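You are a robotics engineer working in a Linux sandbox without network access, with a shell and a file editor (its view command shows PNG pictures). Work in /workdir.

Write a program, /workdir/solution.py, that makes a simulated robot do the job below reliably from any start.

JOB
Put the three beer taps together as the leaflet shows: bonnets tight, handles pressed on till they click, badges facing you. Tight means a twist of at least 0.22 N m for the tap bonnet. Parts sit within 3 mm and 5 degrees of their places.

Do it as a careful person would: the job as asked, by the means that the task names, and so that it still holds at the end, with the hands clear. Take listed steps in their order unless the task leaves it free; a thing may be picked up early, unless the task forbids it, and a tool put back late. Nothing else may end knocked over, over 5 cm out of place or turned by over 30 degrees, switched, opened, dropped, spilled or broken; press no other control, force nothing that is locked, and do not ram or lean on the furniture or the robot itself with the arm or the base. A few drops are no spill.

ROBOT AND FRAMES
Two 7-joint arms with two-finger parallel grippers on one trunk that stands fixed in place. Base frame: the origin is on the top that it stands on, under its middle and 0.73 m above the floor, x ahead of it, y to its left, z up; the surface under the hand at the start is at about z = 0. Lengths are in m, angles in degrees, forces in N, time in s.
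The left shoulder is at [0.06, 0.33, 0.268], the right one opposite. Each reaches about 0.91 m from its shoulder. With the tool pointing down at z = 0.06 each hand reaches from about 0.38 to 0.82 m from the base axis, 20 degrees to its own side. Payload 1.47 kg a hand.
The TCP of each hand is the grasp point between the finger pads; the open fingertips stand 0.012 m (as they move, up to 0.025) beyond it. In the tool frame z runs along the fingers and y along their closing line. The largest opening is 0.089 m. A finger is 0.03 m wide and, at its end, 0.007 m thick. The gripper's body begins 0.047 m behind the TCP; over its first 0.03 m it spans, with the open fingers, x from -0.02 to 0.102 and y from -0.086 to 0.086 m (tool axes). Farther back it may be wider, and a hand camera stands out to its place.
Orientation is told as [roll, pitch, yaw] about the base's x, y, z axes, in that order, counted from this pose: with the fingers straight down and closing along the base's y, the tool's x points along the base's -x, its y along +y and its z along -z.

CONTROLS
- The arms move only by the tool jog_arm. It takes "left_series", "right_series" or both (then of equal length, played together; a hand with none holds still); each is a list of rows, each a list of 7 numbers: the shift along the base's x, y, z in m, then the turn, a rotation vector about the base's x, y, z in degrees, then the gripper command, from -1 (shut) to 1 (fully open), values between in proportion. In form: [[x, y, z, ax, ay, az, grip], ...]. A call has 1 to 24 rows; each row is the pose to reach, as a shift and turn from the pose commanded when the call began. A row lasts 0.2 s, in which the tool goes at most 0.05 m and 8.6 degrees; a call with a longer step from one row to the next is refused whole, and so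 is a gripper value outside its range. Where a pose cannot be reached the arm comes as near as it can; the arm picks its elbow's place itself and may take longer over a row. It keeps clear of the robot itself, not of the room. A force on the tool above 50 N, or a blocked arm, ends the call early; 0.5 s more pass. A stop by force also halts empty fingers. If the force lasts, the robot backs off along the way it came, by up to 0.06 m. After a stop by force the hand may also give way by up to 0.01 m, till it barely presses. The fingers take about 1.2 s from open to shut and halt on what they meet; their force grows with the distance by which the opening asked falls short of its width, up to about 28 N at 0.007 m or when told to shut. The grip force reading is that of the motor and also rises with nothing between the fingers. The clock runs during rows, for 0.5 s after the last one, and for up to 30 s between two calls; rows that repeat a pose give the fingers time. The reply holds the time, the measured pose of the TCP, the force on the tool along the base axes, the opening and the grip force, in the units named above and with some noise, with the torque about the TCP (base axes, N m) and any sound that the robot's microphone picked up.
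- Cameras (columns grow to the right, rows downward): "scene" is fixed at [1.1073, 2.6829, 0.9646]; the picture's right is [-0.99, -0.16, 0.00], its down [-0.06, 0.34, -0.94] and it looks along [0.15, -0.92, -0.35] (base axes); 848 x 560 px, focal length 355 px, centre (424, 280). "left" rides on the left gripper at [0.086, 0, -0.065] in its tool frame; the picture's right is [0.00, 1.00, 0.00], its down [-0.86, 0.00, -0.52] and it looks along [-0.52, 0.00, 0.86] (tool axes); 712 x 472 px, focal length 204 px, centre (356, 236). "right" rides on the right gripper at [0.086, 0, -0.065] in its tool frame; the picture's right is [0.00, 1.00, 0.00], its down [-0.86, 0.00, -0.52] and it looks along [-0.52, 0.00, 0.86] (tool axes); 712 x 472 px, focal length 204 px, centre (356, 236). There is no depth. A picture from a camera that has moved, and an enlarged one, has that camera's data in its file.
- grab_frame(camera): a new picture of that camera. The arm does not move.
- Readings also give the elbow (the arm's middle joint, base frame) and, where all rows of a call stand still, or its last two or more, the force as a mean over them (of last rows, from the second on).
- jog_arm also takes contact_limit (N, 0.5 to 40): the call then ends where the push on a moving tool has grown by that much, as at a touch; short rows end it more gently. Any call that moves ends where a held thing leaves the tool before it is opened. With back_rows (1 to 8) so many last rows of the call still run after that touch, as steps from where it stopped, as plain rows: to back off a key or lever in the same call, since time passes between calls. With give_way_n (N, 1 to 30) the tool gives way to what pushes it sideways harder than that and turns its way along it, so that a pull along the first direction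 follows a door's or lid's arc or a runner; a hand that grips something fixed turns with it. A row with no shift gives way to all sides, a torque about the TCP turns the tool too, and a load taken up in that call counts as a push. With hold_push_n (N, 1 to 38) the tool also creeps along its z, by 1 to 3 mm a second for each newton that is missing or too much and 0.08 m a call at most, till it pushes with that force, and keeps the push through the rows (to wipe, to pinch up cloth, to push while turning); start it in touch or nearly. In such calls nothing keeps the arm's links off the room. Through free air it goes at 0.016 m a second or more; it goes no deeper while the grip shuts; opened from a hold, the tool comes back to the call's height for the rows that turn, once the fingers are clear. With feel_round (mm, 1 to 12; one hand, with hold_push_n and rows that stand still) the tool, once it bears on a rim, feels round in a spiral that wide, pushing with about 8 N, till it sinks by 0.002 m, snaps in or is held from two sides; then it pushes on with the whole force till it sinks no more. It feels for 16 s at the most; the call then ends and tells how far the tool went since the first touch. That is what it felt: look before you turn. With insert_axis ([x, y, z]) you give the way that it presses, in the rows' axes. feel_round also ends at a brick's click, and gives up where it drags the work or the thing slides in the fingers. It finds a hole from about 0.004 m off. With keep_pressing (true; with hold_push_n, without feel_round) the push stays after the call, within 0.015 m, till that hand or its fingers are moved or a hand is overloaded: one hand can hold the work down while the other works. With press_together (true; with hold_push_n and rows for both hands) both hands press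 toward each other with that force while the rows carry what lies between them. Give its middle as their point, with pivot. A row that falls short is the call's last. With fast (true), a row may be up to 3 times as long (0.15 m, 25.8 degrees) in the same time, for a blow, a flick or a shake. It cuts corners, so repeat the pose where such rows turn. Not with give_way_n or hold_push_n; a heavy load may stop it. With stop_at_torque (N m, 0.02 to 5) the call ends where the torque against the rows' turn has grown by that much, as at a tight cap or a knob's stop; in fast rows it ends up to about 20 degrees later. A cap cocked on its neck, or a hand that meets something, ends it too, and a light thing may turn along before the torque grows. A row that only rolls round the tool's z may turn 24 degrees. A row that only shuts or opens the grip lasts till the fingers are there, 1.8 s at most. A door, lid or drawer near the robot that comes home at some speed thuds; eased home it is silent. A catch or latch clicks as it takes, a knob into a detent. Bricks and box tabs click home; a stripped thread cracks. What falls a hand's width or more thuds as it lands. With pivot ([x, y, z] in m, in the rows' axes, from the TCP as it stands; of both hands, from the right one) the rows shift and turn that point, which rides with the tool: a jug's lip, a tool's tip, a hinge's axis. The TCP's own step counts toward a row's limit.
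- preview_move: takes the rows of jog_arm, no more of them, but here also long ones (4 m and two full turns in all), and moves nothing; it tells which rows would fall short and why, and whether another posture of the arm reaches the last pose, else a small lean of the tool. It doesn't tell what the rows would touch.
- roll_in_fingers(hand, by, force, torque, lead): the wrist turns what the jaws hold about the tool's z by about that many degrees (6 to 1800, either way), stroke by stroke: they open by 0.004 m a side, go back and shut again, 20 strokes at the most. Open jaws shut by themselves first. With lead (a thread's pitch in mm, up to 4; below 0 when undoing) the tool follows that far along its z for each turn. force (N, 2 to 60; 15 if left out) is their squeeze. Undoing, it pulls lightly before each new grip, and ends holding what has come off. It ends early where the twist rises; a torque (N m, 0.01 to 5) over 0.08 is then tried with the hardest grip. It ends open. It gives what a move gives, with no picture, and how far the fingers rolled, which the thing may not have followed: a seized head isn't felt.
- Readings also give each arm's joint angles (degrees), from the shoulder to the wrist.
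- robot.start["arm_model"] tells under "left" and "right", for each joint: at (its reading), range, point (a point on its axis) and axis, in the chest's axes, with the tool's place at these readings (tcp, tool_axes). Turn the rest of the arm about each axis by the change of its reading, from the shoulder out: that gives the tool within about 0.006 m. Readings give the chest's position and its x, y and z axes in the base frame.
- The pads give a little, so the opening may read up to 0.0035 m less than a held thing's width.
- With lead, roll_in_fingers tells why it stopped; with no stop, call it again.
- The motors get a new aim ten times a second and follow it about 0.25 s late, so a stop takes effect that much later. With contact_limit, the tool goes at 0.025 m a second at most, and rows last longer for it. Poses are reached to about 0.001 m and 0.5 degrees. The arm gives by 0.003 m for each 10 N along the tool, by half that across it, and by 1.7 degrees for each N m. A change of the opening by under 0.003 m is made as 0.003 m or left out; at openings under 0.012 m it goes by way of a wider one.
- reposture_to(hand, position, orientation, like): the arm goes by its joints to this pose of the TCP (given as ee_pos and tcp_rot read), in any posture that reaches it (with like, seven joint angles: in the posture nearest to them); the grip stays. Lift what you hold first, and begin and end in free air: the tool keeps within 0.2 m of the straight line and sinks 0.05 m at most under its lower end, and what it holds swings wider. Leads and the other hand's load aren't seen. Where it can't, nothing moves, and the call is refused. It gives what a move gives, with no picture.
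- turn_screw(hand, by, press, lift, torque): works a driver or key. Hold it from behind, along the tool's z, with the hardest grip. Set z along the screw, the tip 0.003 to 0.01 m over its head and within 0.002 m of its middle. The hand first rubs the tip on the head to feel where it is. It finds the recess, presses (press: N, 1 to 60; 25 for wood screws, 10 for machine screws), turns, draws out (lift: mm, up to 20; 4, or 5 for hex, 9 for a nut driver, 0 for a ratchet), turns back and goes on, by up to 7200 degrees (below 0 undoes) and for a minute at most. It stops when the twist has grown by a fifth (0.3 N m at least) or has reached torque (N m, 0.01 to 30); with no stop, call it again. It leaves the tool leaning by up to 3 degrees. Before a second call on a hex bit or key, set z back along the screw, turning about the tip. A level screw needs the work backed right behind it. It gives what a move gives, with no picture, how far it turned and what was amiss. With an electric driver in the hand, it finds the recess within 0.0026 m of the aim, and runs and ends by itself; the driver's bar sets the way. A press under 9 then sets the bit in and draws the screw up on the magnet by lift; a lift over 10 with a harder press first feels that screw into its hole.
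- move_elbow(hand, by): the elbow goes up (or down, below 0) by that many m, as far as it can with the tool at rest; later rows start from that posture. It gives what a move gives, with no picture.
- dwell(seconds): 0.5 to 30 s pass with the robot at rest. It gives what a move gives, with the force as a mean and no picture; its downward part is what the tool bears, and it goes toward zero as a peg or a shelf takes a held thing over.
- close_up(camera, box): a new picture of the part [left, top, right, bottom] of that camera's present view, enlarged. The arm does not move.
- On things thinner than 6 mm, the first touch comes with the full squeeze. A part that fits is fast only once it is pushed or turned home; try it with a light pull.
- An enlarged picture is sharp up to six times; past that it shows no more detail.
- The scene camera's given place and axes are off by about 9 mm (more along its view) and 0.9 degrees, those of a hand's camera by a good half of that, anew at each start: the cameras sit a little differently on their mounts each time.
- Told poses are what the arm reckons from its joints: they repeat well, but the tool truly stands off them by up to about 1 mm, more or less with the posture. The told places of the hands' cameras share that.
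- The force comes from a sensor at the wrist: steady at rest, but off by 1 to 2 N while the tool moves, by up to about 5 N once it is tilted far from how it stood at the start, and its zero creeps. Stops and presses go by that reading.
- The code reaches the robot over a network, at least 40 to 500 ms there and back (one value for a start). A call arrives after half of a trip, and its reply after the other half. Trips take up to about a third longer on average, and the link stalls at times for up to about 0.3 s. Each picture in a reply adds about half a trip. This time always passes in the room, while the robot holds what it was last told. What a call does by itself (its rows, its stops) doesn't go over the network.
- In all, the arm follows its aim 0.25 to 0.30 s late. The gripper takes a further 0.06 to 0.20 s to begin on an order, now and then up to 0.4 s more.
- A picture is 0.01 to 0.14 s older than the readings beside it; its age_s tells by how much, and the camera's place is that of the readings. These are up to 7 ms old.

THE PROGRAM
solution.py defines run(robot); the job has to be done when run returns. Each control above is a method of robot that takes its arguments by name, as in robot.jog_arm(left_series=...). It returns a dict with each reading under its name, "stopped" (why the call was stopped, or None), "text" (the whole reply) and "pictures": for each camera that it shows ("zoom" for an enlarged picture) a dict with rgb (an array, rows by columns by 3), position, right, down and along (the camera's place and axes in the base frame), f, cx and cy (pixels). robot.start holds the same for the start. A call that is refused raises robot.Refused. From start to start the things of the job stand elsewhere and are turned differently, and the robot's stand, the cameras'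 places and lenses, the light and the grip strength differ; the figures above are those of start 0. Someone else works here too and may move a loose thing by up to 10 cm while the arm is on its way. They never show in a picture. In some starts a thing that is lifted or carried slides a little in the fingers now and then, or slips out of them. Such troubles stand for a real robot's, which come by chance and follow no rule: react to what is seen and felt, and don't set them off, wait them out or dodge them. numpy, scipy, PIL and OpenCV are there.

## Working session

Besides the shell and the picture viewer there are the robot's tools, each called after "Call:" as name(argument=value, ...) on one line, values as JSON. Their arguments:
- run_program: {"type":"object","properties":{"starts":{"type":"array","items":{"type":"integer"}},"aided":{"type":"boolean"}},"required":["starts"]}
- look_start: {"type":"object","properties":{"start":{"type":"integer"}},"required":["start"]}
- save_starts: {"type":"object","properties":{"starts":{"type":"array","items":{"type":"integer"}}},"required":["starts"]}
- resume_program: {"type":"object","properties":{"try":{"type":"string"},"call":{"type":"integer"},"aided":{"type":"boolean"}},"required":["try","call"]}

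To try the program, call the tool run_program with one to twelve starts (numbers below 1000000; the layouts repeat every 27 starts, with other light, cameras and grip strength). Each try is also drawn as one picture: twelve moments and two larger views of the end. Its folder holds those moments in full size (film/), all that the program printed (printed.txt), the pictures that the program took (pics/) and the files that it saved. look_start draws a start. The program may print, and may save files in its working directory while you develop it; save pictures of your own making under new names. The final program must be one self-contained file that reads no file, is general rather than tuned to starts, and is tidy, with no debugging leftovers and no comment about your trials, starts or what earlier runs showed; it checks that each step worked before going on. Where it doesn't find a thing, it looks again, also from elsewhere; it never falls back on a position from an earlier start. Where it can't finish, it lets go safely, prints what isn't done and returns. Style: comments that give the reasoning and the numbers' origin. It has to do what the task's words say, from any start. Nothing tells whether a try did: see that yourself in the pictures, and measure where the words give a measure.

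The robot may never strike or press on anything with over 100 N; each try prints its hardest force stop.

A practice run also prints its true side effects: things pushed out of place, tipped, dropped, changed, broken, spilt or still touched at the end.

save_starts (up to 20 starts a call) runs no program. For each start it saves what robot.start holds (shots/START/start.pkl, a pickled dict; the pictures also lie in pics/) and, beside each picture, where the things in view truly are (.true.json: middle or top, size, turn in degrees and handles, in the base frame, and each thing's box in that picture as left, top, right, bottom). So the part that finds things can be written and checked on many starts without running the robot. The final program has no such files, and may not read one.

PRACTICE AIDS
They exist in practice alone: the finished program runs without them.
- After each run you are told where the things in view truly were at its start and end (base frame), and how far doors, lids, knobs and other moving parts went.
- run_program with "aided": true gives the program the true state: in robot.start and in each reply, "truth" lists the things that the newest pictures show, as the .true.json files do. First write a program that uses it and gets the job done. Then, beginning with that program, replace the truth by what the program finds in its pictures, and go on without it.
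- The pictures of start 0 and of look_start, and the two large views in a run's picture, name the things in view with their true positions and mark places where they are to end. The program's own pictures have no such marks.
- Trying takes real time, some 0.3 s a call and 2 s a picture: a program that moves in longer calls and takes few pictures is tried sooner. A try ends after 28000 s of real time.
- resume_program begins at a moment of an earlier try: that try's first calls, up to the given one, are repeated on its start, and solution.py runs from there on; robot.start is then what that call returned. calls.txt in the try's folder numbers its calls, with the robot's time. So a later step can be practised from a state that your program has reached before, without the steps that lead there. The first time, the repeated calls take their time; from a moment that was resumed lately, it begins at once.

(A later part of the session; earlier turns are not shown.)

Call:
run_program(starts=[0,1,2,3,4,6,7,10,12,13,17,19], aided=true)

```text
start 0: the program ran to its end; ended at 1245 s after 637 calls; force stops 0; side effects: font bonnet on the floor; picture: runs/029_start0/film.png
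truly, at the start (base frame, m): tap piston middle [0.196, 0.294, 0.047], turned 73.0 degrees; red seal middle [0.258, 0.275, 0.013], turned 73.0 degrees; brass collar middle [0.304, 0.822, 0.014], turned 92.0 degrees; teal badge middle [0.411, 0.732, 0.048], turned 84.0 degrees; tap piston middle [0.212, 0.346, 0.047], turned 73.0 degrees; red seal middle [0.274, 0.328, 0.013], turned 73.0 degrees; brass collar middle [0.303, 0.877, 0.014], turned 92.0 degrees; orange badge middle [0.392, 0.553, 0.048], turned 84.0 degrees; tap piston middle [0.227, 0.399, 0.047], turned 73.0 degrees; red seal middle [0.29, 0.38, 0.013], turned 73.0 degrees; brass collar middle [0.301, 0.932, 0.014], turned 92.0 degrees; purple badge middle [0.401, 0.642, 0.048], turned 84.0 degrees; tap bonnet middle [0.316, 0.252, 0.019], turned 73.0 degrees; teal tap handle middle [0.237, 0.875, 0.049], turned 92.0 degrees; tap bonnet middle [0.333, 0.31, 0.019], turned 73.0 degrees; orange tap handle middle [0.235, 0.93, 0.049], turned 92.0 degrees
truly, at the end (base frame, m): tap piston middle [0.196, 0.294, 0.047], turned 73.0 degrees; red seal middle [0.258, 0.275, 0.013], turned 73.0 degrees; brass collar middle [0.304, 0.822, 0.014], turned 92.0 degrees; teal badge middle [0.19, 0.55, 0.14], turned 90.0 degrees; tap piston middle [0.249, 0.319, 0.016], turned -143.0 degrees; red seal middle [0.274, 0.348, 0.013], turned 72.0 degrees; brass collar middle [0.292, 0.885, 0.019], turned -55.0 degrees; orange badge middle [0.392, 0.553, 0.048], turned 84.0 degrees; tap piston middle [0.359, 0.612, 0.008], turned 160.0 degrees; red seal middle [0.284, 0.584, 0.02], turned 41.0 degrees; brass collar middle [0.294, 0.905, 0.014], turned 96.0 degrees; purple badge middle [0.128, 0.765, 0.028],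 turned 78.0 degrees; tap bonnet middle [0.316, 0.252, 0.019], turned 73.0 degrees; teal tap handle middle [0.237, 0.875, 0.049], turned 92.0 degrees; tap bonnet middle [0.26, 0.73, 0.113], turned 131.0 degrees; orange tap handle middle [0.235, 0.93, 0.049], turned 90.0 degrees
-0.02 -0.23  0.  ] 0.96
grip handle yaw -121 lean 0 0.0244 28.0 [ 0.4 -0.7  0.6] [-70.4, 39.4, -4.3, 86.5, 3.4, 54.3, -17.1]
RELEASE at [236.13 930.14  99.27] share 0.11
DROP handle [236.13 930.14  99.27] [('orange tap handle', [0.235, 0.93, 0.049], 0)]
located badge teal [411.83 731.2    8.68] moved [ 0.77  0.12 -0.71] 0.64
   print 60 38.5
last look badge [ 0.11 -0.07  0.  ] 0.73
grip badge yaw -96 lean 0 0.0081 27.3 [ 0.4 -0.5  0.5] [-42.5, 21.7, -6.7, 112.2, 3.5, 46.2, 33.0]
RELEASE at [190.54 549.87 141.16] share 0.99
DROP badge [190.54 549.87 141.16] [('teal badge', [0.19, 0.55, 0.14], 0)]
located badge purple [401.87 642.03   9.26] moved [ 0.65  0.44 -0.22] 0.58
   print 60 36.0
last look badge [0.2  0.02 0.  ] 0.56
grip badge yaw -96 lean 0 0.0081 28.1 [ 0.1 -0.3  0.3] [-30.7, 10.2, -11.6, 128.8, 2.5, 41.0, 40.0]
   HEARD ['heard: thud']
RELEASE at [190.08 729.79 140.85] share 0.92
DROP badge [190.08 729.79 140.85] [('purple badge', [0.128, 0.765, 0.028], 130)]
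real time 1380

start 1: the program ran to its end; ended at 1156 s after 657 calls; force stops 0; side effects: none; picture: runs/029_start1/film.png
truly, at the start (base frame, m): tap piston middle [0.221, 0.345, 0.047], turned 82.0 degrees; red seal middle [0.286, 0.336, 0.013], turned 82.0 degrees; brass collar middle [0.291, 0.834, 0.014], turned 92.0 degrees; teal badge middle [0.357, 0.729, 0.048], turned 90.0 degrees; tap piston middle [0.229, 0.399, 0.047], turned 82.0 degrees; red seal middle [0.293, 0.39, 0.013], turned 82.0 degrees; brass collar middle [0.289, 0.889, 0.014], turned 92.0 degrees; orange badge middle [0.357, 0.549, 0.048], turned 90.0 degrees; tap piston middle [0.237, 0.454, 0.047], turned 82.0 degrees; red seal middle [0.301, 0.445, 0.013], turned 82.0 degrees; brass collar middle [0.287, 0.944, 0.014], turned 92.0 degrees; purple badge middle [0.357, 0.639, 0.048], turned 90.0 degrees; tap bonnet middle [0.346, 0.322, 0.019], turned 82.0 degrees; teal tap handle middle [0.223, 0.886, 0.049], turned 92.0 degrees; tap bonnet middle [0.355, 0.382, 0.019], turned 82.0 degrees; orange tap handle middle [0.221, 0.941, 0.049], turned 92.0 degrees
truly, at the end (base frame, m): tap piston middle [0.221, 0.345, 0.047], turned 82.0 degrees; red seal middle [0.26, 0.37, 0.013], turned 153.0 degrees; brass collar middle [0.291, 0.834, 0.014], turned 92.0 degrees; teal badge middle [0.357, 0.728, 0.048], turned 90.0 degrees; tap piston middle [0.268, 0.451, 0.016], turned 166.0 degrees; red seal middle [0.197, 0.438, 0.009], turned 41.0 degrees; brass collar middle [0.272, 0.867, 0.018], turned 152.0 degrees; orange badge middle [0.335, 0.536, 0.02], turned 105.0 degrees; tap piston middle [0.279, 0.439, 0.016], turned -12.0 degrees; red seal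 middle [0.302, 0.445, 0.013], turned 82.0 degrees; brass collar middle [0.272, 0.829, 0.014], turned 60.0 degrees; purple badge middle [0.359, 0.638, 0.048], turned 91.0 degrees; tap bonnet middle [0.346, 0.322, 0.019], turned 82.0 degrees; teal tap handle middle [0.322, 0.407, 0.019], turned 57.0 degrees; tap bonnet middle [0.328, 0.449, 0.023], turned 74.0 degrees; orange tap handle middle [0.311, 0.613, 0.017], turned 162.0 degrees
t look handle [-0.22 -0.48  0.  ] 0.93
grip handle yaw -120 lean 0 0.0244 27.9 [ 0.5  0.  -0.3] [-65.0, 41.5, -13.6, 84.1, 10.9, 55.8, -21.2]
RELEASE at [260.26 639.14 176.72] share 0.81
DROP handle [260.26 639.14 176.72] [('orange tap handle', [0.312, 0.61, 0.017], 100)]
located badge orange [358.55 547.55   8.26] moved [ 1.9   0.02 -1.07] 0.49
   print 60 47.0
last look badge [-0.28  0.13  0.  ] 0.80
grip badge yaw -90 lean 0 0.0079 28.4 [ 0.6  0.  -0.5] [-41.5, -5.7, 5.6, 148.1, 0.7, 37.5, 53.1]
RELEASE at [343.59 548.83  64.  ] share 0.05
DROP badge [343.59 548.83  64.  ] [('orange badge', [0.335, 0.536, 0.02], 107)]
located badge purple [358.01 637.61   8.36] moved [ 1.16  0.32 -1.12] 0.66
   print 60 45.0
last look badge [-0.   -0.17  0.  ] 0.70
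grip badge yaw -90 lean 0 0.0079 27.3 [ 0.3  0.2 -0.4] [-50.6, 4.5, 4.6, 136.2, -0.1, 39.3, 44.0]
RELEASE at [358.01 638.02  98.1 ] share 0.27
DROP badge [358.01 638.02  98.1 ] [('purple badge', [0.359, 0.638, 0.048], 0)]
real time 1318

start 2: the program ran to its end; ended at 1023 s after 613 calls; force stops 0; side effects: none; picture: runs/029_start2/film.png
truly, at the start (base frame, m): tap piston middle [0.211, 0.348, 0.047], turned 70.0 degrees; red seal middle [0.273, 0.326, 0.013], turned 70.0 degrees; brass collar middle [0.336, 0.854, 0.014], turned 98.0 degrees; teal badge middle [0.426, 0.74, 0.048], turned 88.0 degrees; tap piston middle [0.23, 0.4, 0.047], turned 70.0 degrees; red seal middle [0.291, 0.378, 0.013], turned 70.0 degrees; brass collar middle [0.328, 0.908, 0.014], turned 98.0 degrees; orange badge middle [0.42, 0.56, 0.048], turned 88.0 degrees; tap piston middle [0.248, 0.451, 0.047], turned 70.0 degrees; red seal middle [0.31, 0.429, 0.013], turned 70.0 degrees; brass collar middle [0.32, 0.963, 0.014], turned 98.0 degrees; purple badge middle [0.423, 0.65, 0.048], turned 88.0 degrees; tap bonnet middle [0.329, 0.3, 0.019], turned 70.0 degrees; teal tap handle middle [0.263, 0.899, 0.049], turned 98.0 degrees; tap bonnet middle [0.35, 0.357, 0.019], turned 70.0 degrees; orange tap handle middle [0.255, 0.953, 0.049], turned 98.0 degrees
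truly, at the end (base frame, m): tap piston middle [0.211, 0.348, 0.047], turned 70.0 degrees; red seal middle [0.273, 0.326, 0.013], turned 70.0 degrees; brass collar middle [0.336, 0.854, 0.014], turned 98.0 degrees; teal badge middle [0.433, 0.746, 0.048], turned 89.0 degrees; tap piston middle [0.291, 0.82, 0.013], turned 162.0 degrees; red seal middle [0.218, 0.719, 0.01], turned 168.0 degrees; brass collar middle [0.352, 0.83, 0.018], turned 28.0 degrees; orange badge middle [0.398, 0.643, 0.017], turned -136.0 degrees; tap piston middle [0.268, 0.449, 0.016], turned 6.0 degrees; red seal middle [0.381, 0.352, 0.019], turned 102.0 degrees; purple badge middle [0.429, 0.65, 0.047], turned 88.0 degrees; tap bonnet middle [0.329, 0.3, 0.019], turned 70.0 degrees; teal tap handle middle [0.263, 0.899, 0.049], turned 98.0 degrees; tap bonnet middle [0.348, 0.359, 0.019], turned 66.0 degrees; orange tap handle middle [0.339, 0.743, 0.011], turned -4.0 degrees; tap bonnet middle [0.241, 0.701, 0.032], turned -45.0 degrees
 handle [260.84 639.77 176.49] [('teal badge', [0.433, 0.746, 0.048], 12), ('orange tap handle', [0.339, 0.743, 0.011], 87)]
located handle purple [271.85 844.28   8.14] moved [-0.06  0.23 -0.33] 0.93
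last look handle [-0.05  0.12  0.  ] 0.99
grip handle yaw -112 lean 0 0.0239 27.9 [-1.   0.1  0. ] [-70.9, 27.0, 3.6, 107.1, -2.1, 45.7, 1.4]
RELEASE at [260.9  729.63 176.4 ] share 0.80
DROP handle [260.9  729.63 176.4 ] [('tap piston', [0.291, 0.82, 0.013], 91)]
located badge orange [420.99 560.18   8.49] moved [ 0.62  0.76 -0.17] 0.60
   print 60 57.0
last look badge [0.05 0.12 0.  ] 0.82
grip badge yaw -92 lean 0 0.008 27.6 [-0.8  0.1  0. ] [-34.3, 4.6, 1.7, 136.2, 0.0, 39.4, 55.0]
   HEARD ['heard: thud']
RELEASE at [361.49 567.92  98.65] share 0.35
DROP badge [361.49 567.92  98.65] [('orange badge', [0.398, 0.643, 0.017], 106), ('purple tap handle', [0.252, 0.802, 0.022], 93)]
located badge purple [424.49 650.04   8.89] moved [0.65 0.69 0.5 ] 0.22
trouble badge none
real time 1223

start 3: the program ran to its end; ended at 1062 s after 642 calls; force stops 0; side effects: none; picture: runs/029_start3/film.png
truly, at the start (base frame, m): tap piston middle [0.232, 0.248, 0.047], turned 121.0 degrees; red seal middle [0.288, 0.281, 0.013], turned 121.0 degrees; brass collar middle [0.319, 0.866, 0.014], turned 100.0 degrees; teal badge middle [0.418, 0.7, 0.048], turned 80.0 degrees; tap piston middle [0.204, 0.295, 0.047], turned 121.0 degrees; red seal middle [0.259, 0.329, 0.013], turned 121.0 degrees; brass collar middle [0.31, 0.921, 0.014], turned 100.0 degrees; orange badge middle [0.389, 0.523, 0.048], turned 80.0 degrees; tap piston middle [0.175, 0.343, 0.047], turned 121.0 degrees; red seal middle [0.231, 0.376, 0.013], turned 121.0 degrees; brass collar middle [0.301, 0.975, 0.014], turned 100.0 degrees; purple badge middle [0.404, 0.612, 0.048], turned 80.0 degrees; tap bonnet middle [0.344, 0.309, 0.019], turned 121.0 degrees; teal tap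 handle middle [0.245, 0.91, 0.049], turned 100.0 degrees; tap bonnet middle [0.313, 0.36, 0.019], turned 121.0 degrees; orange tap handle middle [0.236, 0.964, 0.049], turned 100.0 degrees
truly, at the end (base frame, m): 
02 -0.17  0.  ] 0.98
grip handle yaw -75 lean -10 0.0244 28.2 [-0.3  0.4  0.1] [-68.9, 40.1, -5.6, 88.0, -2.5, 43.3, 33.4]
RELEASE at [235.14 964.56  99.77] share 0.12
DROP handle [235.14 964.56  99.77] [('orange tap handle', [0.236, 0.964, 0.049], 0)]
located badge orange [389.33 524.07   9.98] moved [ 0.58  0.62 -0.1 ] 0.64
   print 60 64.0
last look badge [-0.3  -0.38  0.  ] 0.63
grip badge yaw -99 lean 0 0.008 27.7 [ 0.1  0.4 -0.1] [-34.0, -3.6, 3.6, 145.4, 0.2, 38.2, 50.2]
   HEARD ['heard: thud']
RELEASE at [189.86 640.76 142.04] share 0.90
DROP badge [189.86 640.76 142.04] [('orange badge', [0.389, 0.523, 0.048], 0)]
located badge purple [403.66 612.64  10.05] moved [ 0.14 -0.2  -0.51] 0.57
   print 60 53.0
last look badge [ 0.13 -0.05  0.  ] 0.72
grip badge yaw -99 lean 0 0.008 28.0 [0.4 0.6 0.5] [-29.3, 7.1, -10.1, 132.7, 1.7, 40.2, 39.9]
RELEASE at [264.67 650.72 125.34] share 0.47
DROP badge [264.67 650.72 125.34] [('purple badge', [0.404, 0.612, 0.048], 0)]
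real time 1245

start 4: the program ran to its end; ended at 1015 s after 629 calls; force stops 0; side effects: none; picture: runs/029_start4/film.png
truly, at the start (base frame, m): tap piston middle [0.231, 0.307, 0.047], turned 70.0 degrees; red seal middle [0.292, 0.285, 0.013], turned 70.0 degrees; teal badge middle [0.371, 0.702, 0.048], turned 82.0 degrees; tap piston middle [0.249, 0.359, 0.047], turned 70.0 degrees; red seal middle [0.31, 0.337, 0.013], turned 70.0 degrees; brass collar middle [0.391, 0.903, 0.014], turned 96.0 degrees; orange badge middle [0.348, 0.523, 0.048], turned 82.0 degrees; tap piston middle [0.267, 0.411, 0.047], turned 70.0 degrees; red seal middle [0.329, 0.389, 0.013], turned 70.0 degrees; purple badge middle [0.36, 0.612, 0.048], turned 82.0 degrees; tap bonnet middle [0.348, 0.259, 0.019], turned 70.0 degrees; teal tap handle middle [0.325, 0.896, 0.049], turned 96.0 degrees; tap bonnet middle [0.369, 0.316, 0.019], turned 70.0 degrees; orange tap handle middle [0.319, 0.95, 0.049], turned 96.0 degrees; tap bonnet middle [0.389, 0.373, 0.019], turned 70.0 degrees; purple tap handle middle [0.331, 0.841, 0.049], turned 96.0 degrees
truly, at the end (base frame, m): red seal middle [0.292, 0.285, 0.013], turned 70.0 degrees; brass collar middle [0.397, 0.848, 0.014], turned 96.0 degrees; teal badge middle [0.372, 0.702, 0.048], turned 84.0 degrees; tap piston middle [0.323, 0.543, 0.012], turned -161.0 degrees; red seal middle [0.358, 0.757, 0.005], turned 53.0 degrees; brass collar middle [0.373, 0.825, 0.014], turned 83.0 degrees; orange badge middle [0.356, 0.522, 0.047], turned 83.0 degrees; tap piston middle [0.331, 0.612, 0.007], turned 176.0 degrees; red seal middle [0.323, 0.404, 0.013], turned 75.0 degrees; brass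 collar middle [0.356, 0.902, 0.014], turned 84.0 degrees; purple badge middle [0.322, 0.64, 0.013], turned -18.0 degrees; tap bonnet middle [0.348, 0.259, 0.019], turned 70.0 degrees; teal tap handle middle [0.318, 0.694, 0.022], turned -107.0 degrees; tap bonnet middle [0.376, 0.422, 0.017], turned 119.0 degrees; orange tap handle middle [0.251, 0.932, 0.011], turned 106.0 degrees; tap bonnet middle [0.322, 0.438, 0.011], turned 6.0 degrees
4.79 923.03  67.78] share 0.09
DROP handle [264.79 923.03  67.78] [('orange tap handle', [0.251, 0.932, 0.011], 87)]
located handle teal [324.36 896.6    9.16] moved [-0.65  1.31  0.05] 0.89
last look handle [ 0.43 -0.18  0.  ] 0.85
grip handle yaw -130 lean 0 0.024 27.7 [ 0.2 -0.9 -0.1] [-66.6, 39.3, 2.0, 86.5, -1.6, 54.1, -14.1]
   HEARD ['heard: thud']
RELEASE at [264.88 670.03 176.53] share 0.60
DROP handle [264.88 670.03 176.53] [('teal tap handle', [0.314, 0.673, 0.022], 94)]
located badge purple [360.46 612.73   8.38] moved [ 1.04  0.33 -0.63] 0.57
   print 60 71.5
last look badge [-0.11  0.14  0.  ] 0.70
grip badge yaw -97 lean 0 0.0079 28.2 [ 0.9 -1.  -0.4] [-45.6, 1.8, 2.3, 139.5, -0.1, 38.7, 40.1]
RELEASE at [315.53 610.12 113.03] share 0.19
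DROP badge [315.53 610.12 113.03] [('purple badge', [0.322, 0.64, 0.013], 93), ('teal tap handle', [0.318, 0.694, 0.022], 94)]
located badge orange [347.53 522.42  10.92] moved [-0.22 -0.61  1.91] 0.12
trouble badge none
real time 1237

start 6: the program ran to its end; ended at 1002 s after 657 calls; force stops 0; side effects: none; picture: runs/029_start6/film.png
truly, at the start (base frame, m): tap piston middle [0.237, 0.284, 0.047], turned 105.0 degrees; red seal middle [0.299, 0.302, 0.013], turned 105.0 degrees; brass collar middle [0.358, 0.823, 0.014], turned 74.0 degrees; teal badge middle [0.368, 0.727, 0.048], turned 97.0 degrees; tap piston middle [0.222, 0.337, 0.047], turned 105.0 degrees; red seal middle [0.285, 0.355, 0.013], turned 105.0 degrees; brass collar middle [0.373, 0.876, 0.014], turned 74.0 degrees; orange badge middle [0.388, 0.548, 0.048], turned 97.0 degrees; tap piston middle [0.207, 0.39, 0.047], turned 105.0 degrees; red seal middle [0.27, 0.408, 0.013], turned 105.0 degrees; purple badge middle [0.378, 0.638, 0.048], turned 97.0 degrees; tap bonnet middle [0.36, 0.313, 0.019], turned 105.0 degrees; teal tap handle middle [0.309, 0.894, 0.049], turned 74.0 degrees; tap bonnet middle [0.344, 0.371, 0.019], turned 105.0 degrees; orange tap handle middle [0.324, 0.947, 0.049], turned 74.0 degrees; tap bonnet middle [0.328, 0.429, 0.019], turned 105.0 degrees
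truly, at the end (base frame, m): 
dle [0.17 0.1  0.  ] 0.98
grip handle yaw -128 lean 0 0.0241 28.1 [0.  0.4 0.6] [-61.8, 49.6, -7.9, 69.5, 6.7, 60.9, -18.4]
   HEARD ['heard: thud']
RELEASE at [260.07 640.63 176.01] share 0.87
DROP handle [260.07 640.63 176.01] [('orange tap handle', [0.324, 0.947, 0.049], 0)]
located badge orange [388.16 548.48   7.49] moved [ 0.26 -0.49 -0.88] 0.70
   print 60 68.5
last look badge [ 0.09 -0.01  0.  ] 0.66
grip badge yaw -84 lean 0 0.0081 27.9 [0.4 0.6 1. ] [-39.4, -1.3, 5.6, 143.4, 0.4, 37.6, 62.2]
RELEASE at [256.14 572.15 140.79] share 0.43
DROP badge [256.14 572.15 140.79] [('orange badge', [0.388, 0.548, 0.048], 0)]
located badge purple [378.64 638.1    7.77] moved [ 0.93 -0.18 -0.85] 0.72
   print 60 66.5
last look badge [-0.09  0.07  0.  ] 0.63
grip badge yaw -84 lean 0 0.0081 28.0 [0.2 0.  0.5] [-33.6, 7.0, -10.5, 133.2, 2.4, 39.7, 50.0]
RELEASE at [378.64 638.14  97.81] share 0.19
DROP badge [378.64 638.14  97.81] [('purple badge', [0.378, 0.638, 0.048], 0)]
real time 1214

start 7: the program ran to its end; ended at 1031 s after 668 calls; force stops 0; side effects: none; picture: runs/029_start7/film.png
truly, at the start (base frame, m): tap piston middle [0.206, 0.297, 0.047], turned 87.0 degrees; red seal middle [0.271, 0.294, 0.013], turned 87.0 degrees; brass collar middle [0.415, 0.868, 0.014], turned 94.0 degrees; teal badge middle [0.365, 0.716, 0.048], turned 92.0 degrees; tap piston middle [0.209, 0.352, 0.047], turned 87.0 degrees; red seal middle [0.274, 0.349, 0.013], turned 87.0 degrees; brass collar middle [0.411, 0.922, 0.014], turned 94.0 degrees; orange badge middle [0.371, 0.536, 0.048], turned 92.0 degrees; tap piston middle [0.212, 0.407, 0.047], turned 87.0 degrees; red seal middle [0.277, 0.404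, 0.013], turned 87.0 degrees; purple badge middle [0.368, 0.626, 0.048], turned 92.0 degrees; tap bonnet middle [0.333, 0.286, 0.019], turned 87.0 degrees; teal tap handle middle [0.345, 0.918, 0.049], turned 94.0 degrees; tap bonnet middle [0.336, 0.346, 0.019], turned 87.0 degrees; orange tap handle middle [0.341, 0.972, 0.049], turned 94.0 degrees; tap bonnet middle [0.339, 0.406, 0.019], turned 87.0 degrees
truly, at the end (base frame, m): tap piston middle [0.206, 0.297, 0.047], turned 87.0 degrees; red seal middle [0.271, 0.294, 0.013], turned 87.0 degrees; brass collar middle [0.415, 0.868, 0.014], turned 94.0 degrees; teal badge middle [0.37, 0.715, 0.047], turned 92.0 degrees; tap piston middle [0.259, 0.645, 0.135], turned 68.0 degrees; red seal middle [0.27, 0.458, 0.005], turned 94.0 degrees; brass collar middle [0.333, 0.714, 0.01], turned -171.0 degrees; orange badge middle [0.19, 0.64, 0.14], turned 90.0 degrees; tap piston middle [0.218, 0.458, 0.013], turned -6.0 degrees; red seal middle [0.284, 0.645, 0.02], turned 102.0 degrees; brass collar middle [0.452, 0.892, 0.01], turned 93.0 degrees; purple badge middle [0.245, 1.109, 0.004], turned -161.0 degrees; tap bonnet middle [0.258, 0.645, 0.161], turned 148.0 degrees; teal tap handle middle [0.345, 0.918, 0.049], turned 94.0 degrees; tap bonnet middle [0.336, 0.346, 0.019], turned 87.0 degrees; orange tap handle middle [0.296, 0.847, 0.015], turned 118.0 degrees
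handle yaw -128 lean -5 0.0241 27.6 [ 0.4  0.5 -0.6] [-69.8, 52.6, 4.8, 64.7, -2.9, 57.9, -14.1]
   HEARD ['heard: thud']
RELEASE at [268.5  823.18 123.01] share 0.41
DROP handle [268.5  823.18 123.01] [('orange tap handle', [0.296, 0.847, 0.015], 94)]
located badge purple [367.15 625.79   8.95] moved [-0.21 -0.47 -0.63] 0.66
   print 60 42.0
last look badge [0.02 0.19 0.  ] 0.71
grip badge yaw -88 lean -5 0.0081 28.0 [ 0.4  0.1 -0.6] [-45.5, 2.6, 2.8, 139.4, -6.7, 35.1, 54.9]
   HEARD ['heard: thud']
RELEASE at [189.02 730.44 141.16] share 0.92
DROP badge [189.02 730.44 141.16] [('purple badge', [0.245, 1.109, 0.004], 90)]
located badge orange [369.93 536.01   9.09] moved [-0.27 -0.31 -0.28] 0.57
   print 60 51.5
last look badge [ 0.42 -0.19  0.  ] 0.67
grip badge yaw -89 lean 0 0.0081 28.1 [ 0.1  0.2 -0.4] [-38.4, -5.3, 4.8, 147.7, 0.8, 37.4, 57.2]
RELEASE at [189.46 640.31 141.2 ] share 0.86
DROP badge [189.46 640.31 141.2 ] [('orange badge', [0.19, 0.64, 0.14], 0)]
real time 1251

start 10: the program ran to its end; ended at 240 s after 158 calls; force stops 0; side effects: font seal is still touched; picture: runs/029_start10/film.png
truly, at the start (base frame, m): tap piston middle [0.279, 0.3, 0.047], turned 86.0 degrees; red seal middle [0.344, 0.295, 0.013], turned 86.0 degrees; brass collar middle [0.261, 0.852, 0.014], turned 73.0 degrees; teal badge middle [0.355, 0.675, 0.048], turned 102.0 degrees; tap piston middle [0.283, 0.355, 0.047], turned 86.0 degrees; red seal middle [0.348, 0.35, 0.013], turned 86.0 degrees; brass collar middle [0.277, 0.904, 0.014], turned 73.0 degrees; orange badge middle [0.392, 0.498, 0.048], turned 102.0 degrees; tap piston middle [0.287, 0.409, 0.047], turned 86.0 degrees; red seal middle [0.352, 0.405, 0.013], turned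 86.0 degrees; brass collar middle [0.293, 0.957, 0.014], turned 73.0 degrees; purple badge middle [0.373, 0.587, 0.048], turned 102.0 degrees; tap bonnet middle [0.405, 0.285, 0.019], turned 86.0 degrees; teal tap handle middle [0.214, 0.924, 0.049], turned 73.0 degrees; tap bonnet middle [0.41, 0.345, 0.019], turned 86.0 degrees; orange tap handle middle [0.23, 0.976, 0.049], turned 73.0 degrees
truly, at the end (base frame, m): tap piston middle [0.279, 0.3, 0.047], turned 86.0 degrees; red seal middle [0.344, 0.295, 0.013], turned 86.0 degrees; brass collar middle [0.261, 0.852, 0.014], turned 73.0 degrees; teal badge middle [0.355, 0.675, 0.048], turned 102.0 degrees; tap piston middle [0.311, 0.477, 0.008], turned 76.0 degrees; red seal middle [0.348, 0.35, 0.013], turned 86.0 degrees; brass collar middle [0.277, 0.904, 0.014], turned 73.0 degrees; orange badge middle [0.392, 0.498, 0.048], turned 102.0 degrees; tap piston middle [0.208, 0.433, 0.008], turned -4.0 degrees; red seal middle [0.352, 0.405, 0.043], turned 86.0 degrees; brass collar middle [0.293, 0.957, 0.014], turned 73.0 degrees; purple badge middle [0.373, 0.587, 0.048], turned 102.0 degrees; tap bonnet middle [0.405, 0.285, 0.019], turned 86.0 degrees; teal tap handle middle [0.214, 0.924, 0.049], turned 73.0 degrees; tap bonnet middle [0.41, 0.345, 0.019], turned 86.0 degrees; orange tap handle middle [0.23, 0.976, 0.049], turned 73.0 degrees
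28, in _release
    try: space.travel(goal)
         ~~~~~~~~~~~~^^^^^^
  File "solution.py", line 1117, in travel
    raise Trouble('no clear way was found')
<run_path>.Trouble: no clear way was found

During handling of the above exception, another exception occurred:

Traceback (most recent call last):
  File "solution.py", line 2017, in run
    try: _run(_Spy(robot))
         ~~~~^^^^^^^^^^^^^
  File "solution.py", line 2086, in _run
    if space.held and not hand.lost_hold(): job.put_back()
                                            ~~~~~~~~~~~~^^
  File "solution.py", line 1911, in put_back
    self.space.loose.append(self.set_down(self.taken_at))
                            ~~~~~~~~~~~~~^^^^^^^^^^^^^^^
  File "solution.py", line 1585, in set_down
    space.travel(stance.shifted(0.035 * UP))
    ~~~~~~~~~~~~^^^^^^^^^^^^^^^^^^^^^^^^^^^^
  File "solution.py", line 1117, in travel
    raise Trouble('no clear way was found')
<run_path>.Trouble: no clear way was found
real time 443

start 12: the program ran to its end; ended at 1006 s after 609 calls; force stops 0; side effects: font collar on the floor; picture: runs/029_start12/film.png
truly, at the start (base frame, m): tap piston middle [0.285, 0.331, 0.047], turned 101.0 degrees; red seal middle [0.349, 0.344, 0.013], turned 101.0 degrees; brass collar middle [0.348, 0.821, 0.014], turned 85.0 degrees; teal badge middle [0.352, 0.726, 0.048], turned 107.0 degrees; tap piston middle [0.275, 0.385, 0.047], turned 101.0 degrees; red seal middle [0.338, 0.397, 0.013], turned 101.0 degrees; brass collar middle [0.353, 0.876, 0.014], turned 85.0 degrees; orange badge middle [0.403, 0.554, 0.048], turned 107.0 degrees; tap piston middle [0.264, 0.439, 0.047], turned 101.0 degrees; red seal middle [0.328, 0.451, 0.013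], turned 101.0 degrees; brass collar middle [0.357, 0.93, 0.014], turned 85.0 degrees; purple badge middle [0.377, 0.64, 0.048], turned 107.0 degrees; tap bonnet middle [0.411, 0.35, 0.019], turned 101.0 degrees; teal tap handle middle [0.287, 0.881, 0.049], turned 85.0 degrees; tap bonnet middle [0.399, 0.41, 0.019], turned 101.0 degrees; orange tap handle middle [0.292, 0.936, 0.049], turned 85.0 degrees
truly, at the end (base frame, m): tap piston middle [0.352, 0.51, 0.008], turned 67.0 degrees; red seal middle [0.322, 0.471, 0.013], turned 101.0 degrees; brass collar middle [0.349, 0.821, 0.014], turned 84.0 degrees; teal badge middle [0.352, 0.726, 0.048], turned 107.0 degrees; tap piston middle [0.275, 0.385, 0.047], turned 101.0 degrees; red seal middle [0.338, 0.397, 0.013], turned 101.0 degrees; orange badge middle [0.408, 0.555, 0.047], turned 107.0 degrees; tap piston middle [0.174, 0.634, 0.013], turned 31.0 degrees; red seal middle [0.216, 0.906, 0.005], turned -92.0 degrees; brass collar middle [0.331, 0.875, 0.014], turned 73.0 degrees; purple badge middle [0.32, 0.571, 0.012], turned -79.0 degrees; tap bonnet middle [0.26, 0.73, 0.113], turned 140.0 degrees; teal tap handle middle [0.287, 0.882, 0.049], turned 84.0 degrees; tap bonnet middle [0.399, 0.41, 0.019], turned 101.0 degrees; orange tap handle middle [0.285, 0.92, 0.018], turned 81.0 degrees; purple tap handle middle [0.306, 0.857, 0.019], turned -105.0 degrees
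7, -16.5]
   HEARD ['heard: thud']
RELEASE at [257.55 771.74 138.87] share 0.19
DROP handle [257.55 771.74 138.87] [('purple tap handle', [0.306, 0.857, 0.019], 87)]
located handle orange [291.78 936.13   9.2 ] moved [ 0.33  0.16 -0.42] 0.91
last look handle [-0.08 -0.18  0.  ] 0.96
grip handle yaw -126 lean 0 0.0245 27.9 [ 0.  -0.1  1.1] [-72.7, 44.3, 5.1, 78.0, -4.2, 57.9, -12.8]
RELEASE at [239.32 906.96  69.01] share 0.22
DROP handle [239.32 906.96  69.01] [('orange tap handle', [0.285, 0.92, 0.018], 86)]
located badge orange [403.26 553.97   9.89] moved [0.26 0.51 0.6 ] 0.23
trouble badge none
located badge purple [378.06 639.96   9.01] moved [ 0.93  0.27 -0.01] 0.54
   print 60 42.5
last look badge [-0.01 -0.02  0.  ] 0.65
grip badge yaw -73 lean 0 0.0079 28.0 [0.  0.5 0.9] [-46.6, 7.1, 2.4, 132.7, -0.6, 40.3, 63.6]
   HEARD ['heard: thud']
RELEASE at [215.56 711.07 140.59] share 0.70
DROP badge [215.56 711.07 140.59] [('purple badge', [0.32, 0.571, 0.012], 103)]
real time 1223

start 13: the program ran to its end; ended at 999 s after 650 calls; force stops 0; side effects: none; picture: runs/029_start13/film.png
truly, at the start (base frame, m): tap piston middle [0.222, 0.276, 0.047], turned 92.0 degrees; red seal middle [0.287, 0.278, 0.013], turned 92.0 degrees; teal badge middle [0.404, 0.683, 0.048], turned 69.0 degrees; tap piston middle [0.22, 0.331, 0.047], turned 92.0 degrees; red seal middle [0.285, 0.333, 0.013], turned 92.0 degrees; brass collar middle [0.336, 0.894, 0.014], turned 102.0 degrees; orange badge middle [0.341, 0.515, 0.048], turned 69.0 degrees; tap piston middle [0.218, 0.386, 0.047], turned 92.0 degrees; red seal middle [0.283, 0.388, 0.013], turned 92.0 degrees; brass collar middle [0.325, 0.948, 0.014], turned 102.0 degrees; purple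 badge middle [0.373, 0.599, 0.048], turned 69.0 degrees; tap bonnet middle [0.349, 0.274, 0.019], turned 92.0 degrees; teal tap handle middle [0.272, 0.881, 0.049], turned 102.0 degrees; tap bonnet middle [0.347, 0.335, 0.019], turned 92.0 degrees; orange tap handle middle [0.261, 0.934, 0.049], turned 102.0 degrees; tap bonnet middle [0.345, 0.395, 0.019], turned 92.0 degrees
truly, at the end (base frame, m): 
  0.  ] 0.99
grip handle yaw -81 lean 15 0.0245 27.8 [-0.4  0.5  0.3] [-70.8, 42.9, -1.1, 78.5, 8.2, 72.0, 23.8]
   HEARD ['heard: thud, thud']
RELEASE at [251.93 793.9  148.33] share 0.31
DROP handle [251.93 793.9  148.33] [('teal tap handle', [0.272, 0.881, 0.049], 0)]
located badge purple [372.8  598.8    8.03] moved [ 0.27  0.42 -0.45] 0.56
   print 60 61.5
last look badge [ 0.13 -0.46  0.  ] 0.69
grip badge yaw -110 lean 0 0.008 28.3 [ 0.   0.3 -0.4] [-39.3, 1.9, -1.3, 139.6, -0.1, 38.6, 28.9]
RELEASE at [190.13 729.78 139.73] share 0.84
DROP badge [190.13 729.78 139.73] [('purple badge', [0.373, 0.599, 0.048], 0)]
located badge orange [340.96 514.19   7.66] moved [ 0.08  0.02 -0.69] 0.51
   print 60 59.5
last look badge [-0.09 -0.06  0.  ] 0.72
grip badge yaw -111 lean 0 0.008 27.7 [-0.1  0.2 -0.3] [-36.2, -11.7, 3.2, 154.5, 1.0, 37.3, 35.3]
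RELEASE at [190.18 639.84 139.92] share 0.81
DROP badge [190.18 639.84 139.92] [('orange badge', [0.341, 0.515, 0.048], 0)]
real time 1212

start 17: the program ran to its end; ended at 1109 s after 673 calls; force stops 0; side effects: none; picture: runs/029_start17/film.png
truly, at the start (base frame, m): tap piston middle [0.264, 0.294, 0.047], turned 121.0 degrees; red seal middle [0.319, 0.327, 0.013], turned 121.0 degrees; teal badge middle [0.422, 0.774, 0.048], turned 92.0 degrees; tap piston middle [0.235, 0.341, 0.047], turned 121.0 degrees; red seal middle [0.291, 0.375, 0.013], turned 121.0 degrees; orange badge middle [0.428, 0.594, 0.048], turned 92.0 degrees; tap piston middle [0.207, 0.388, 0.047], turned 121.0 degrees; red seal middle [0.263, 0.422, 0.013], turned 121.0 degrees; brass collar middle [0.281, 0.956, 0.014], turned 112.0 degrees; purple badge middle [0.425, 0.684, 0.048], turned 92.0 degrees; tap bonnet middle [0.375, 0.355, 0.019], turned 121.0 degrees; teal tap handle middle [0.241, 0.88, 0.049], turned 112.0 degrees; tap bonnet middle [0.344, 0.407, 0.019], turned 121.0 degrees; orange tap handle middle [0.22, 0.931, 0.049], turned 112.0 degrees; tap bonnet middle [0.313, 0.458, 0.019], turned 121.0 degrees; purple tap handle middle [0.262, 0.829, 0.049], turned 112.0 degrees
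truly, at the end (base frame, m): tap piston middle [0.26, 0.64, 0.14], turned 142.0 degrees; red seal middle [0.284, 0.482, 0.007], turned -105.0 degrees; brass collar middle [0.323, 0.854, 0.014], turned 112.0 degrees; teal badge middle [0.347, 0.479, 0.011], turned -108.0 degrees; tap piston middle [0.146, 0.454, 0.008], turned -42.0 degrees; red seal middle [0.291, 0.375, 0.013], turned 123.0 degrees; brass collar middle [0.321, 0.791, 0.006], turned 121.0 degrees; orange badge middle [0.291, 0.562, 0.019], turned 26.0 degrees; tap piston middle [0.207, 0.388, 0.047], turned 121.0 degrees; red seal middle [0.262, 0.422, 0.013], turned 121.0 degrees; brass collar middle [0.287, 0.937, 0.014], turned 110.0 degrees; purple badge middle [0.425, 0.684, 0.048], turned 92.0 degrees; tap bonnet middle [0.249, 0.612, 0.026], turned -141.0 degrees; teal tap handle middle [0.379, 0.682, 0.011], turned 158.0 degrees; tap bonnet middle [0.386, 0.432, 0.015], turned -2.0 degrees; orange tap handle middle [0.22, 0.931, 0.049], turned 112.0 degrees
 -0.2] [-63.7, 24.3, -4.5, 111.3, 2.9, 44.6, -17.1]
RELEASE at [261.63 779.49 107.49] share 0.32
DROP handle [261.63 779.49 107.49] [('purple tap handle', [0.306, 0.77, 0.016], 96)]
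located badge teal [422.86 773.55   7.81] moved [ 0.25 -0.44 -0.72] 0.65
   print 60 52.5
last look badge [-0.12 -0.19  0.  ] 0.58
grip badge yaw -88 lean 0 0.0081 27.7 [ 0.  -0.4 -0.1] [-41.0, 28.8, -11.1, 101.8, 6.7, 49.9, 36.9]
   HEARD ['heard: thud']
RELEASE at [303.64 589.6  199.83] share 0.51
DROP badge [303.64 589.6  199.83] [('red seal', [0.284, 0.482, 0.007], 163), ('teal badge', [0.347, 0.479, 0.011], 97)]
located badge orange [428.89 593.55   7.57] moved [ 0.73 -0.11 -1.09] 0.64
   print 60 61.0
last look badge [-0.27 -0.23  0.  ] 0.71
grip badge yaw -88 lean 0 0.0081 27.9 [-0.4 -0.4  0.1] [-39.3, 9.0, 3.8, 130.5, -0.7, 40.7, 56.5]
   HEARD ['heard: thud']
RELEASE at [208.34 583.03 200.38] share 0.64
DROP badge [208.34 583.03 200.38] [('orange badge', [0.291, 0.562, 0.019], 90)]
real time 1317

start 19: the program ran to its end; ended at 1046 s after 649 calls; force stops 0; side effects: none; picture: runs/029_start19/film.png
truly, at the start (base frame, m): tap piston middle [0.213, 0.31, 0.047], turned 87.0 degrees; red seal middle [0.278, 0.306, 0.013], turned 87.0 degrees; brass collar middle [0.333, 0.825, 0.014], turned 86.0 degrees; teal badge middle [0.373, 0.718, 0.048], turned 97.0 degrees; tap piston middle [0.216, 0.364, 0.047], turned 87.0 degrees; red seal middle [0.281, 0.361, 0.013], turned 87.0 degrees; brass collar middle [0.336, 0.88, 0.014], turned 86.0 degrees; orange badge middle [0.396, 0.539, 0.048], turned 97.0 degrees; tap piston middle [0.219, 0.419, 0.047], turned 87.0 degrees; red seal middle [0.284, 0.416, 0.013], turned 87.0 degrees; brass collar middle [0.34, 0.935, 0.014], turned 86.0 degrees; purple badge middle [0.384, 0.629, 0.048], turned 97.0 degrees; tap bonnet middle [0.339, 0.297, 0.019], turned 87.0 degrees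; teal tap handle middle [0.271, 0.885, 0.049], turned 86.0 degrees; tap bonnet middle [0.343, 0.357, 0.019], turned 87.0 degrees; orange tap handle middle [0.274, 0.939, 0.049], turned 86.0 degrees
truly, at the end (base frame, m): 
p handle yaw -124 lean 0 0.0241 27.4 [-0.5 -0.3  0.8] [-65.5, 44.0, -7.2, 78.7, 5.9, 57.7, -18.2]
   HEARD ['heard: thud']
RELEASE at [255.74 670.53 165.23] share 0.72
DROP handle [255.74 670.53 165.23] [('orange tap handle', [0.356, 0.673, 0.025], 112)]
located badge orange [396.01 539.78   9.02] moved [ 1.02 -0.08 -0.61] 0.70
   print 60 51.5
last look badge [ 0.07 -0.11  0.  ] 0.79
grip badge yaw -83 lean 0 0.0081 27.5 [-0.2  0.1  0.3] [-36.7, -0.8, 4.6, 142.5, 0.8, 38.5, 64.4]
   HEARD ['heard: thud']
RELEASE at [336.5  548.94 139.01] share 0.35
DROP badge [336.5  548.94 139.01] [('orange badge', [0.36, 0.551, 0.016], 70)]
located badge teal [374.08 718.     7.69] moved [ 1.17 -0.54 -1.87] 0.71
   print 60 31.5
last look badge [-0.14 -0.07  0.  ] 0.66
grip badge yaw -83 lean 0 0.0081 27.8 [-0.4  0.4  0.7] [-49.4, 16.3, -1.7, 120.3, 0.9, 43.6, 45.5]
RELEASE at [189.95 551.01 141.19] share 0.87
DROP badge [189.95 551.01 141.19] [('teal badge', [0.19, 0.55, 0.14], 0)]
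real time 1251
```

```bash
cd /workdir; for k in piston seal bonnet collar handle badge; do grep -H "^DROP $k" runs/029_*/printed.txt | sed -e 's/runs.029_start//; s/.printed.txt:DROP//; s/tap //g; s/red //; s/brass //' | awk -F'[][]' '{split($2,a," "); printf "%s from(%d %d %d) ", $1, a[1],a[2],a[3]; $1="";$2=""; print}' | tr -s ' ' | tr -d "'()," | cut -c1-170; done
```

```text
0 piston from267 580 160 piston 0.359 0.612 0.008  90 
0 piston from239 374 79 piston 0.25 0.32 0.016  91 
1 piston from257 536 132 piston 0.28 0.44 0.016  90 
1 piston from238 416 58 piston 0.27 0.451 0.016  90 
10 piston from257 489 129 piston 0.208 0.433 0.008  90 
10 piston from318 428 76 piston 0.321 0.407 0.047  0 
12 piston from259 549 129 piston 0.174 0.634 0.013  90 
12 piston from283 549 119 piston 0.352 0.51 0.008  90 
13 piston from260 549 129 piston 0.257 0.425 0.011  85 
13 piston from260 639 129 piston 0.254 0.629 0.144  0 
17 piston from260 640 129 piston 0.26 0.64 0.14  0 
17 piston from249 460 90 piston 0.146 0.454 0.008  90 
19 piston from260 598 136 piston 0.233 0.615 0.05  37 
19 piston from239 396 78 piston 0.239 0.396 0.047  0 
2 piston from266 508 137 piston 0.271 0.449 0.016  89 
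2 piston from260 729 129 piston 0.282 0.823 0.013  91 
3 piston from283 433 107 piston 0.284 0.422 0.068  0 
3 piston from231 308 55 piston 0.238 0.312 0.047  0 
4 piston from304 577 110 piston 0.318 0.609 0.008  90 
4 piston from267 580 159 piston 0.319 0.542 0.013  90 piston 0.328 0.611 0.008  90 
6 piston from279 446 98 piston 0.211 0.469 0.008  90 piston 0.187 0.346 0.014  104 
6 piston from257 490 128 piston 0.21 0.434 0.008  90 piston 0.229 0.514 0.013  89 
7 piston from251 520 119 piston 0.218 0.458 0.013  90 
7 piston from259 640 130 piston 0.258 0.641 0.14  4 
0 seal from287 610 150 seal 0.284 0.584 0.02  0 
0 seal from272 355 55 seal 0.274 0.348 0.013  0 
1 seal from260 549 176 seal 0.197 0.438 0.009  29 
1 seal from280 396 65 seal 0.267 0.4 0.018  34 
12 seal from260 729 177 seal 0.216 0.906 0.005  0 
12 seal from295 521 121 seal 0.322 0.471 0.013  0 
13 seal from267 580 176 seal 0.286 0.277 0.043  1 
13 seal from274 671 205 seal 0.283 0.388 0.013  0 
17 seal from273 552 161 seal 0.298 0.485 0.011  171 
17 seal from286 399 57 seal 0.291 0.375 0.013  0 
19 seal from279 438 85 seal 0.272 0.451 0.009  152 
19 seal from260 730 177 seal 0.248 0.774 0.015  33 
2 seal from266 536 161 seal 0.381 0.352 0.019  87 
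2 seal from260 639 176 seal 0.259 0.698 0.02  0 
3 seal from259 730 178 seal 0.174 0.74 0.01  180 
4 seal from318 411 58 seal 0.323 0.404 0.013  0 
4 seal from260 640 176 seal 0.358 0.757 0.005  0 
6 seal from274 517 125 seal 0.16 0.46 0.011  90 
6 seal from281 383 57 seal 0.283 0.371 0.013  0 
7 seal from266 701 192 seal 0.284 0.645 0.02  0 
7 seal from263 492 137 seal 0.27 0.458 0.005  0 
0 bonnet from260 549 177 bonnet 1.416 0.396 -0.712  90 
0 bonnet from260 729 177 bonnet 0.26 0.73 0.113  0 
1 bonnet from267 579 176 bonnet 0.333 0.586 0.02  135 
1 bonnet from314 453 97 bonnet 0.327 0.449 0.023  16 
12 bonnet from259 549 176 bonnet 0.26 0.55 0.113  0 
12 bonnet from260 729 177 bonnet 0.26 0.73 0.113  0 
13 bonnet from337 335 68 bonnet 0.349 0.274 0.019  0 
13 bonnet from267 580 176 
17 bonnet from260 550 176 bonnet 0.25 0.612 0.026  180 
17 bonnet from322 456 77 bonnet 0.386 0.432 0.015  165 
19 bonnet from289 534 137 
19 bonnet from315 483 94 bonnet 0.323 0.476 0.011  0 
2 bonnet from270 700 163 seal 0.218 0.719 0.01  0 bonnet 0.24 0.701 0.033  87 
2 bonnet from340 384 51 bonnet 0.348 0.359 0.019  0 
3 bonnet from308 490 123 bonnet 0.344 0.309 0.019  0 
3 bonnet from372 367 70 bonnet 0.313 0.36 0.019  0 
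4 bonnet from276 528 159 bonnet 0.321 0.439 0.011  180 
4 bonnet from309 493 114 orange badge 0.356 0.522 0.047  8 bonnet 0.376 0.422 0.017  90 
6 bonnet from260 640 176 bonnet 0.26 0.64 0.113  0 
6 bonnet from308 448 97 bonnet 0.345 0.372 0.049  0 
7 bonnet from270 529 157 bonnet 0.26 0.522 0.026  180 
7 bonnet from259 640 177 piston 0.26 0.645 0.135  10 bonnet 0.259 0.645 0.161  45 
0 collar from286 894 78 collar 0.29 0.893 0.014  0 
0 collar from265 746 160 collar 0.292 0.885 0.019  144 brass collar 0.294 0.905 0.014  0 
1 collar from273 836 107 collar 0.272 0.829 0.014  0 
1 collar from282 869 58 collar 0.272 0.867 0.018  90 
12 collar from330 876 99 collar 0.329 0.87 0.014  0 
12 collar from300 594 176 collar 1.308 0.737 -0.724  0 
13 collar from342 889 68 collar 0.325 0.948 0.014  0 
13 collar from260 549 176 collar 0.336 0.894 0.014  0 
17 collar from292 927 53 collar 0.287 0.937 0.014  0 
17 collar from319 786 99 collar 0.321 0.791 0.006  0 
19 collar from275 699 149 collar 0.34 0.935 0.014  0 
19 collar from311 790 85 collar 0.333 0.767 0.01  90 brass collar 0.337 0.746 0.006  180 
2 collar from260 729 176 collar 0.142 0.612 0.01  90 
2 collar from344 850 67 collar 0.352 0.83 0.018  93 
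3 collar from320 919 69 collar 0.301 0.975 0.014  0 
3 collar from307 770 103 collar 0.31 0.921 0.014  0 
4 collar from356 904 97 collar 0.356 0.902 0.014  0 
4 collar from360 811 99 collar 0.373 0.825 0.014  0 
6 collar from328 754 100 collar 0.387 0.929 0.014  0 
6 collar from310 745 114 collar 0.373 0.876 0.014  0 
7 collar from417 919 70 collar 0.452 0.892 0.01  90 
7 collar from291 690 177 collar 0.333 0.714 0.01  90 
0 handle from244 805 64 purple handle 0.239 0.82 0.049  0 
0 handle from236 930 99 orange handle 0.235 0.93 0.049  0 
1 handle from260 549 176 seal 0.26 0.37 0.013  180 teal handle 0.322 0.407 0.019  87 
1 handle from260 639 176 orange handle 0.312 0.61 0.017  100 
12 handle from257 771 138 purple handle 0.306 0.857 0.019  87 
12 handle from239 906 69 orange handle 0.285 0.92 0.018  86 
13 handle from220 851 94 orange handle 0.261 0.934 0.049  0 
13 handle from251 793 148 teal handle 0.272 0.881 0.049  0 
17 handle from264 670 206 teal handle 0.379 0.682 0.011  87 
17 handle from261 779 107 purple handle 0.306 0.77 0.016  96 
19 handle from263 780 107 seal 0.137 0.849 0.005  180 
19 handle from255 670 165 orange handle 0.356 0.673 0.025  112 
2 handle from260 639 176 teal badge 0.433 0.746 0.048  12 orange handle 0.339 0.743 0.011  87 
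2 handle from260 729 176 piston 0.291 0.82 0.013  91 
3 handle from210 889 80 teal handle 0.245 0.91 0.049  0 
3 handle from235 964 99 orange handle 0.236 0.964 0.049  0 
4 handle from264 923 67 orange handle 0.251 0.932 0.011  87 
4 handle from264 670 176 teal handle 0.314 0.673 0.022  94 
6 handle from260 730 175 
6 handle from260 640 176 orange handle 0.324 0.947 0.049  0 
7 handle from278 760 146 teal badge 0.37 0.715 0.047  8 purple handle 0.356 0.812 0.011  87 
7 handle from268 823 123 orange handle 0.296 0.847 0.015  94 
0 badge from190 549 141 teal badge 0.19 0.55 0.14  0 
0 badge from190 729 140 purple badge 0.128 0.765 0.028  130 
1 badge from343 548 64 orange badge 0.335 0.536 0.02  107 
1 badge from358 638 98 purple badge 0.359 0.638 0.048  0 
12 badge from215 711 140 purple badge 0.32 0.571 0.012  103 
13 badge from190 729 139 purple badge 0.373 0.599 0.048  0 
13 badge from190 639 139 orange badge 0.341 0.515 0.048  0 
17 badge from303 589 199 seal 0.284 0.482 0.007  163 teal badge 0.347 0.479 0.011  97 
17 badge from208 583 200 orange badge 0.291 0.562 0.019  90 
19 badge from336 548 139 orange badge 0.36 0.551 0.016  70 
19 badge from189 551 141 teal badge 0.19 0.55 0.14  0 
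2 badge from361 567 98 orange badge 0.398 0.643 0.017  106 purple handle 0.252 0.802 0.022  93 
3 badge from189 640 142 orange badge 0.389 0.523 0.048  0 
3 badge from264 650 125 purple badge 0.404 0.612 0.048  0 
4 badge from315 610 113 purple badge 0.322 0.64 0.013  93 teal handle 0.318 0.694 0.022  94 
6 badge from256 572 140 orange badge 0.388 0.548 0.048  0 
6 badge from378 638 97 purple badge 0.378 0.638 0.048  0 
7 badge from189 730 141 purple badge 0.245 1.109 0.004  90 
7 badge from189 640 141 orange badge 0.19 0.64 0.14  0 
```

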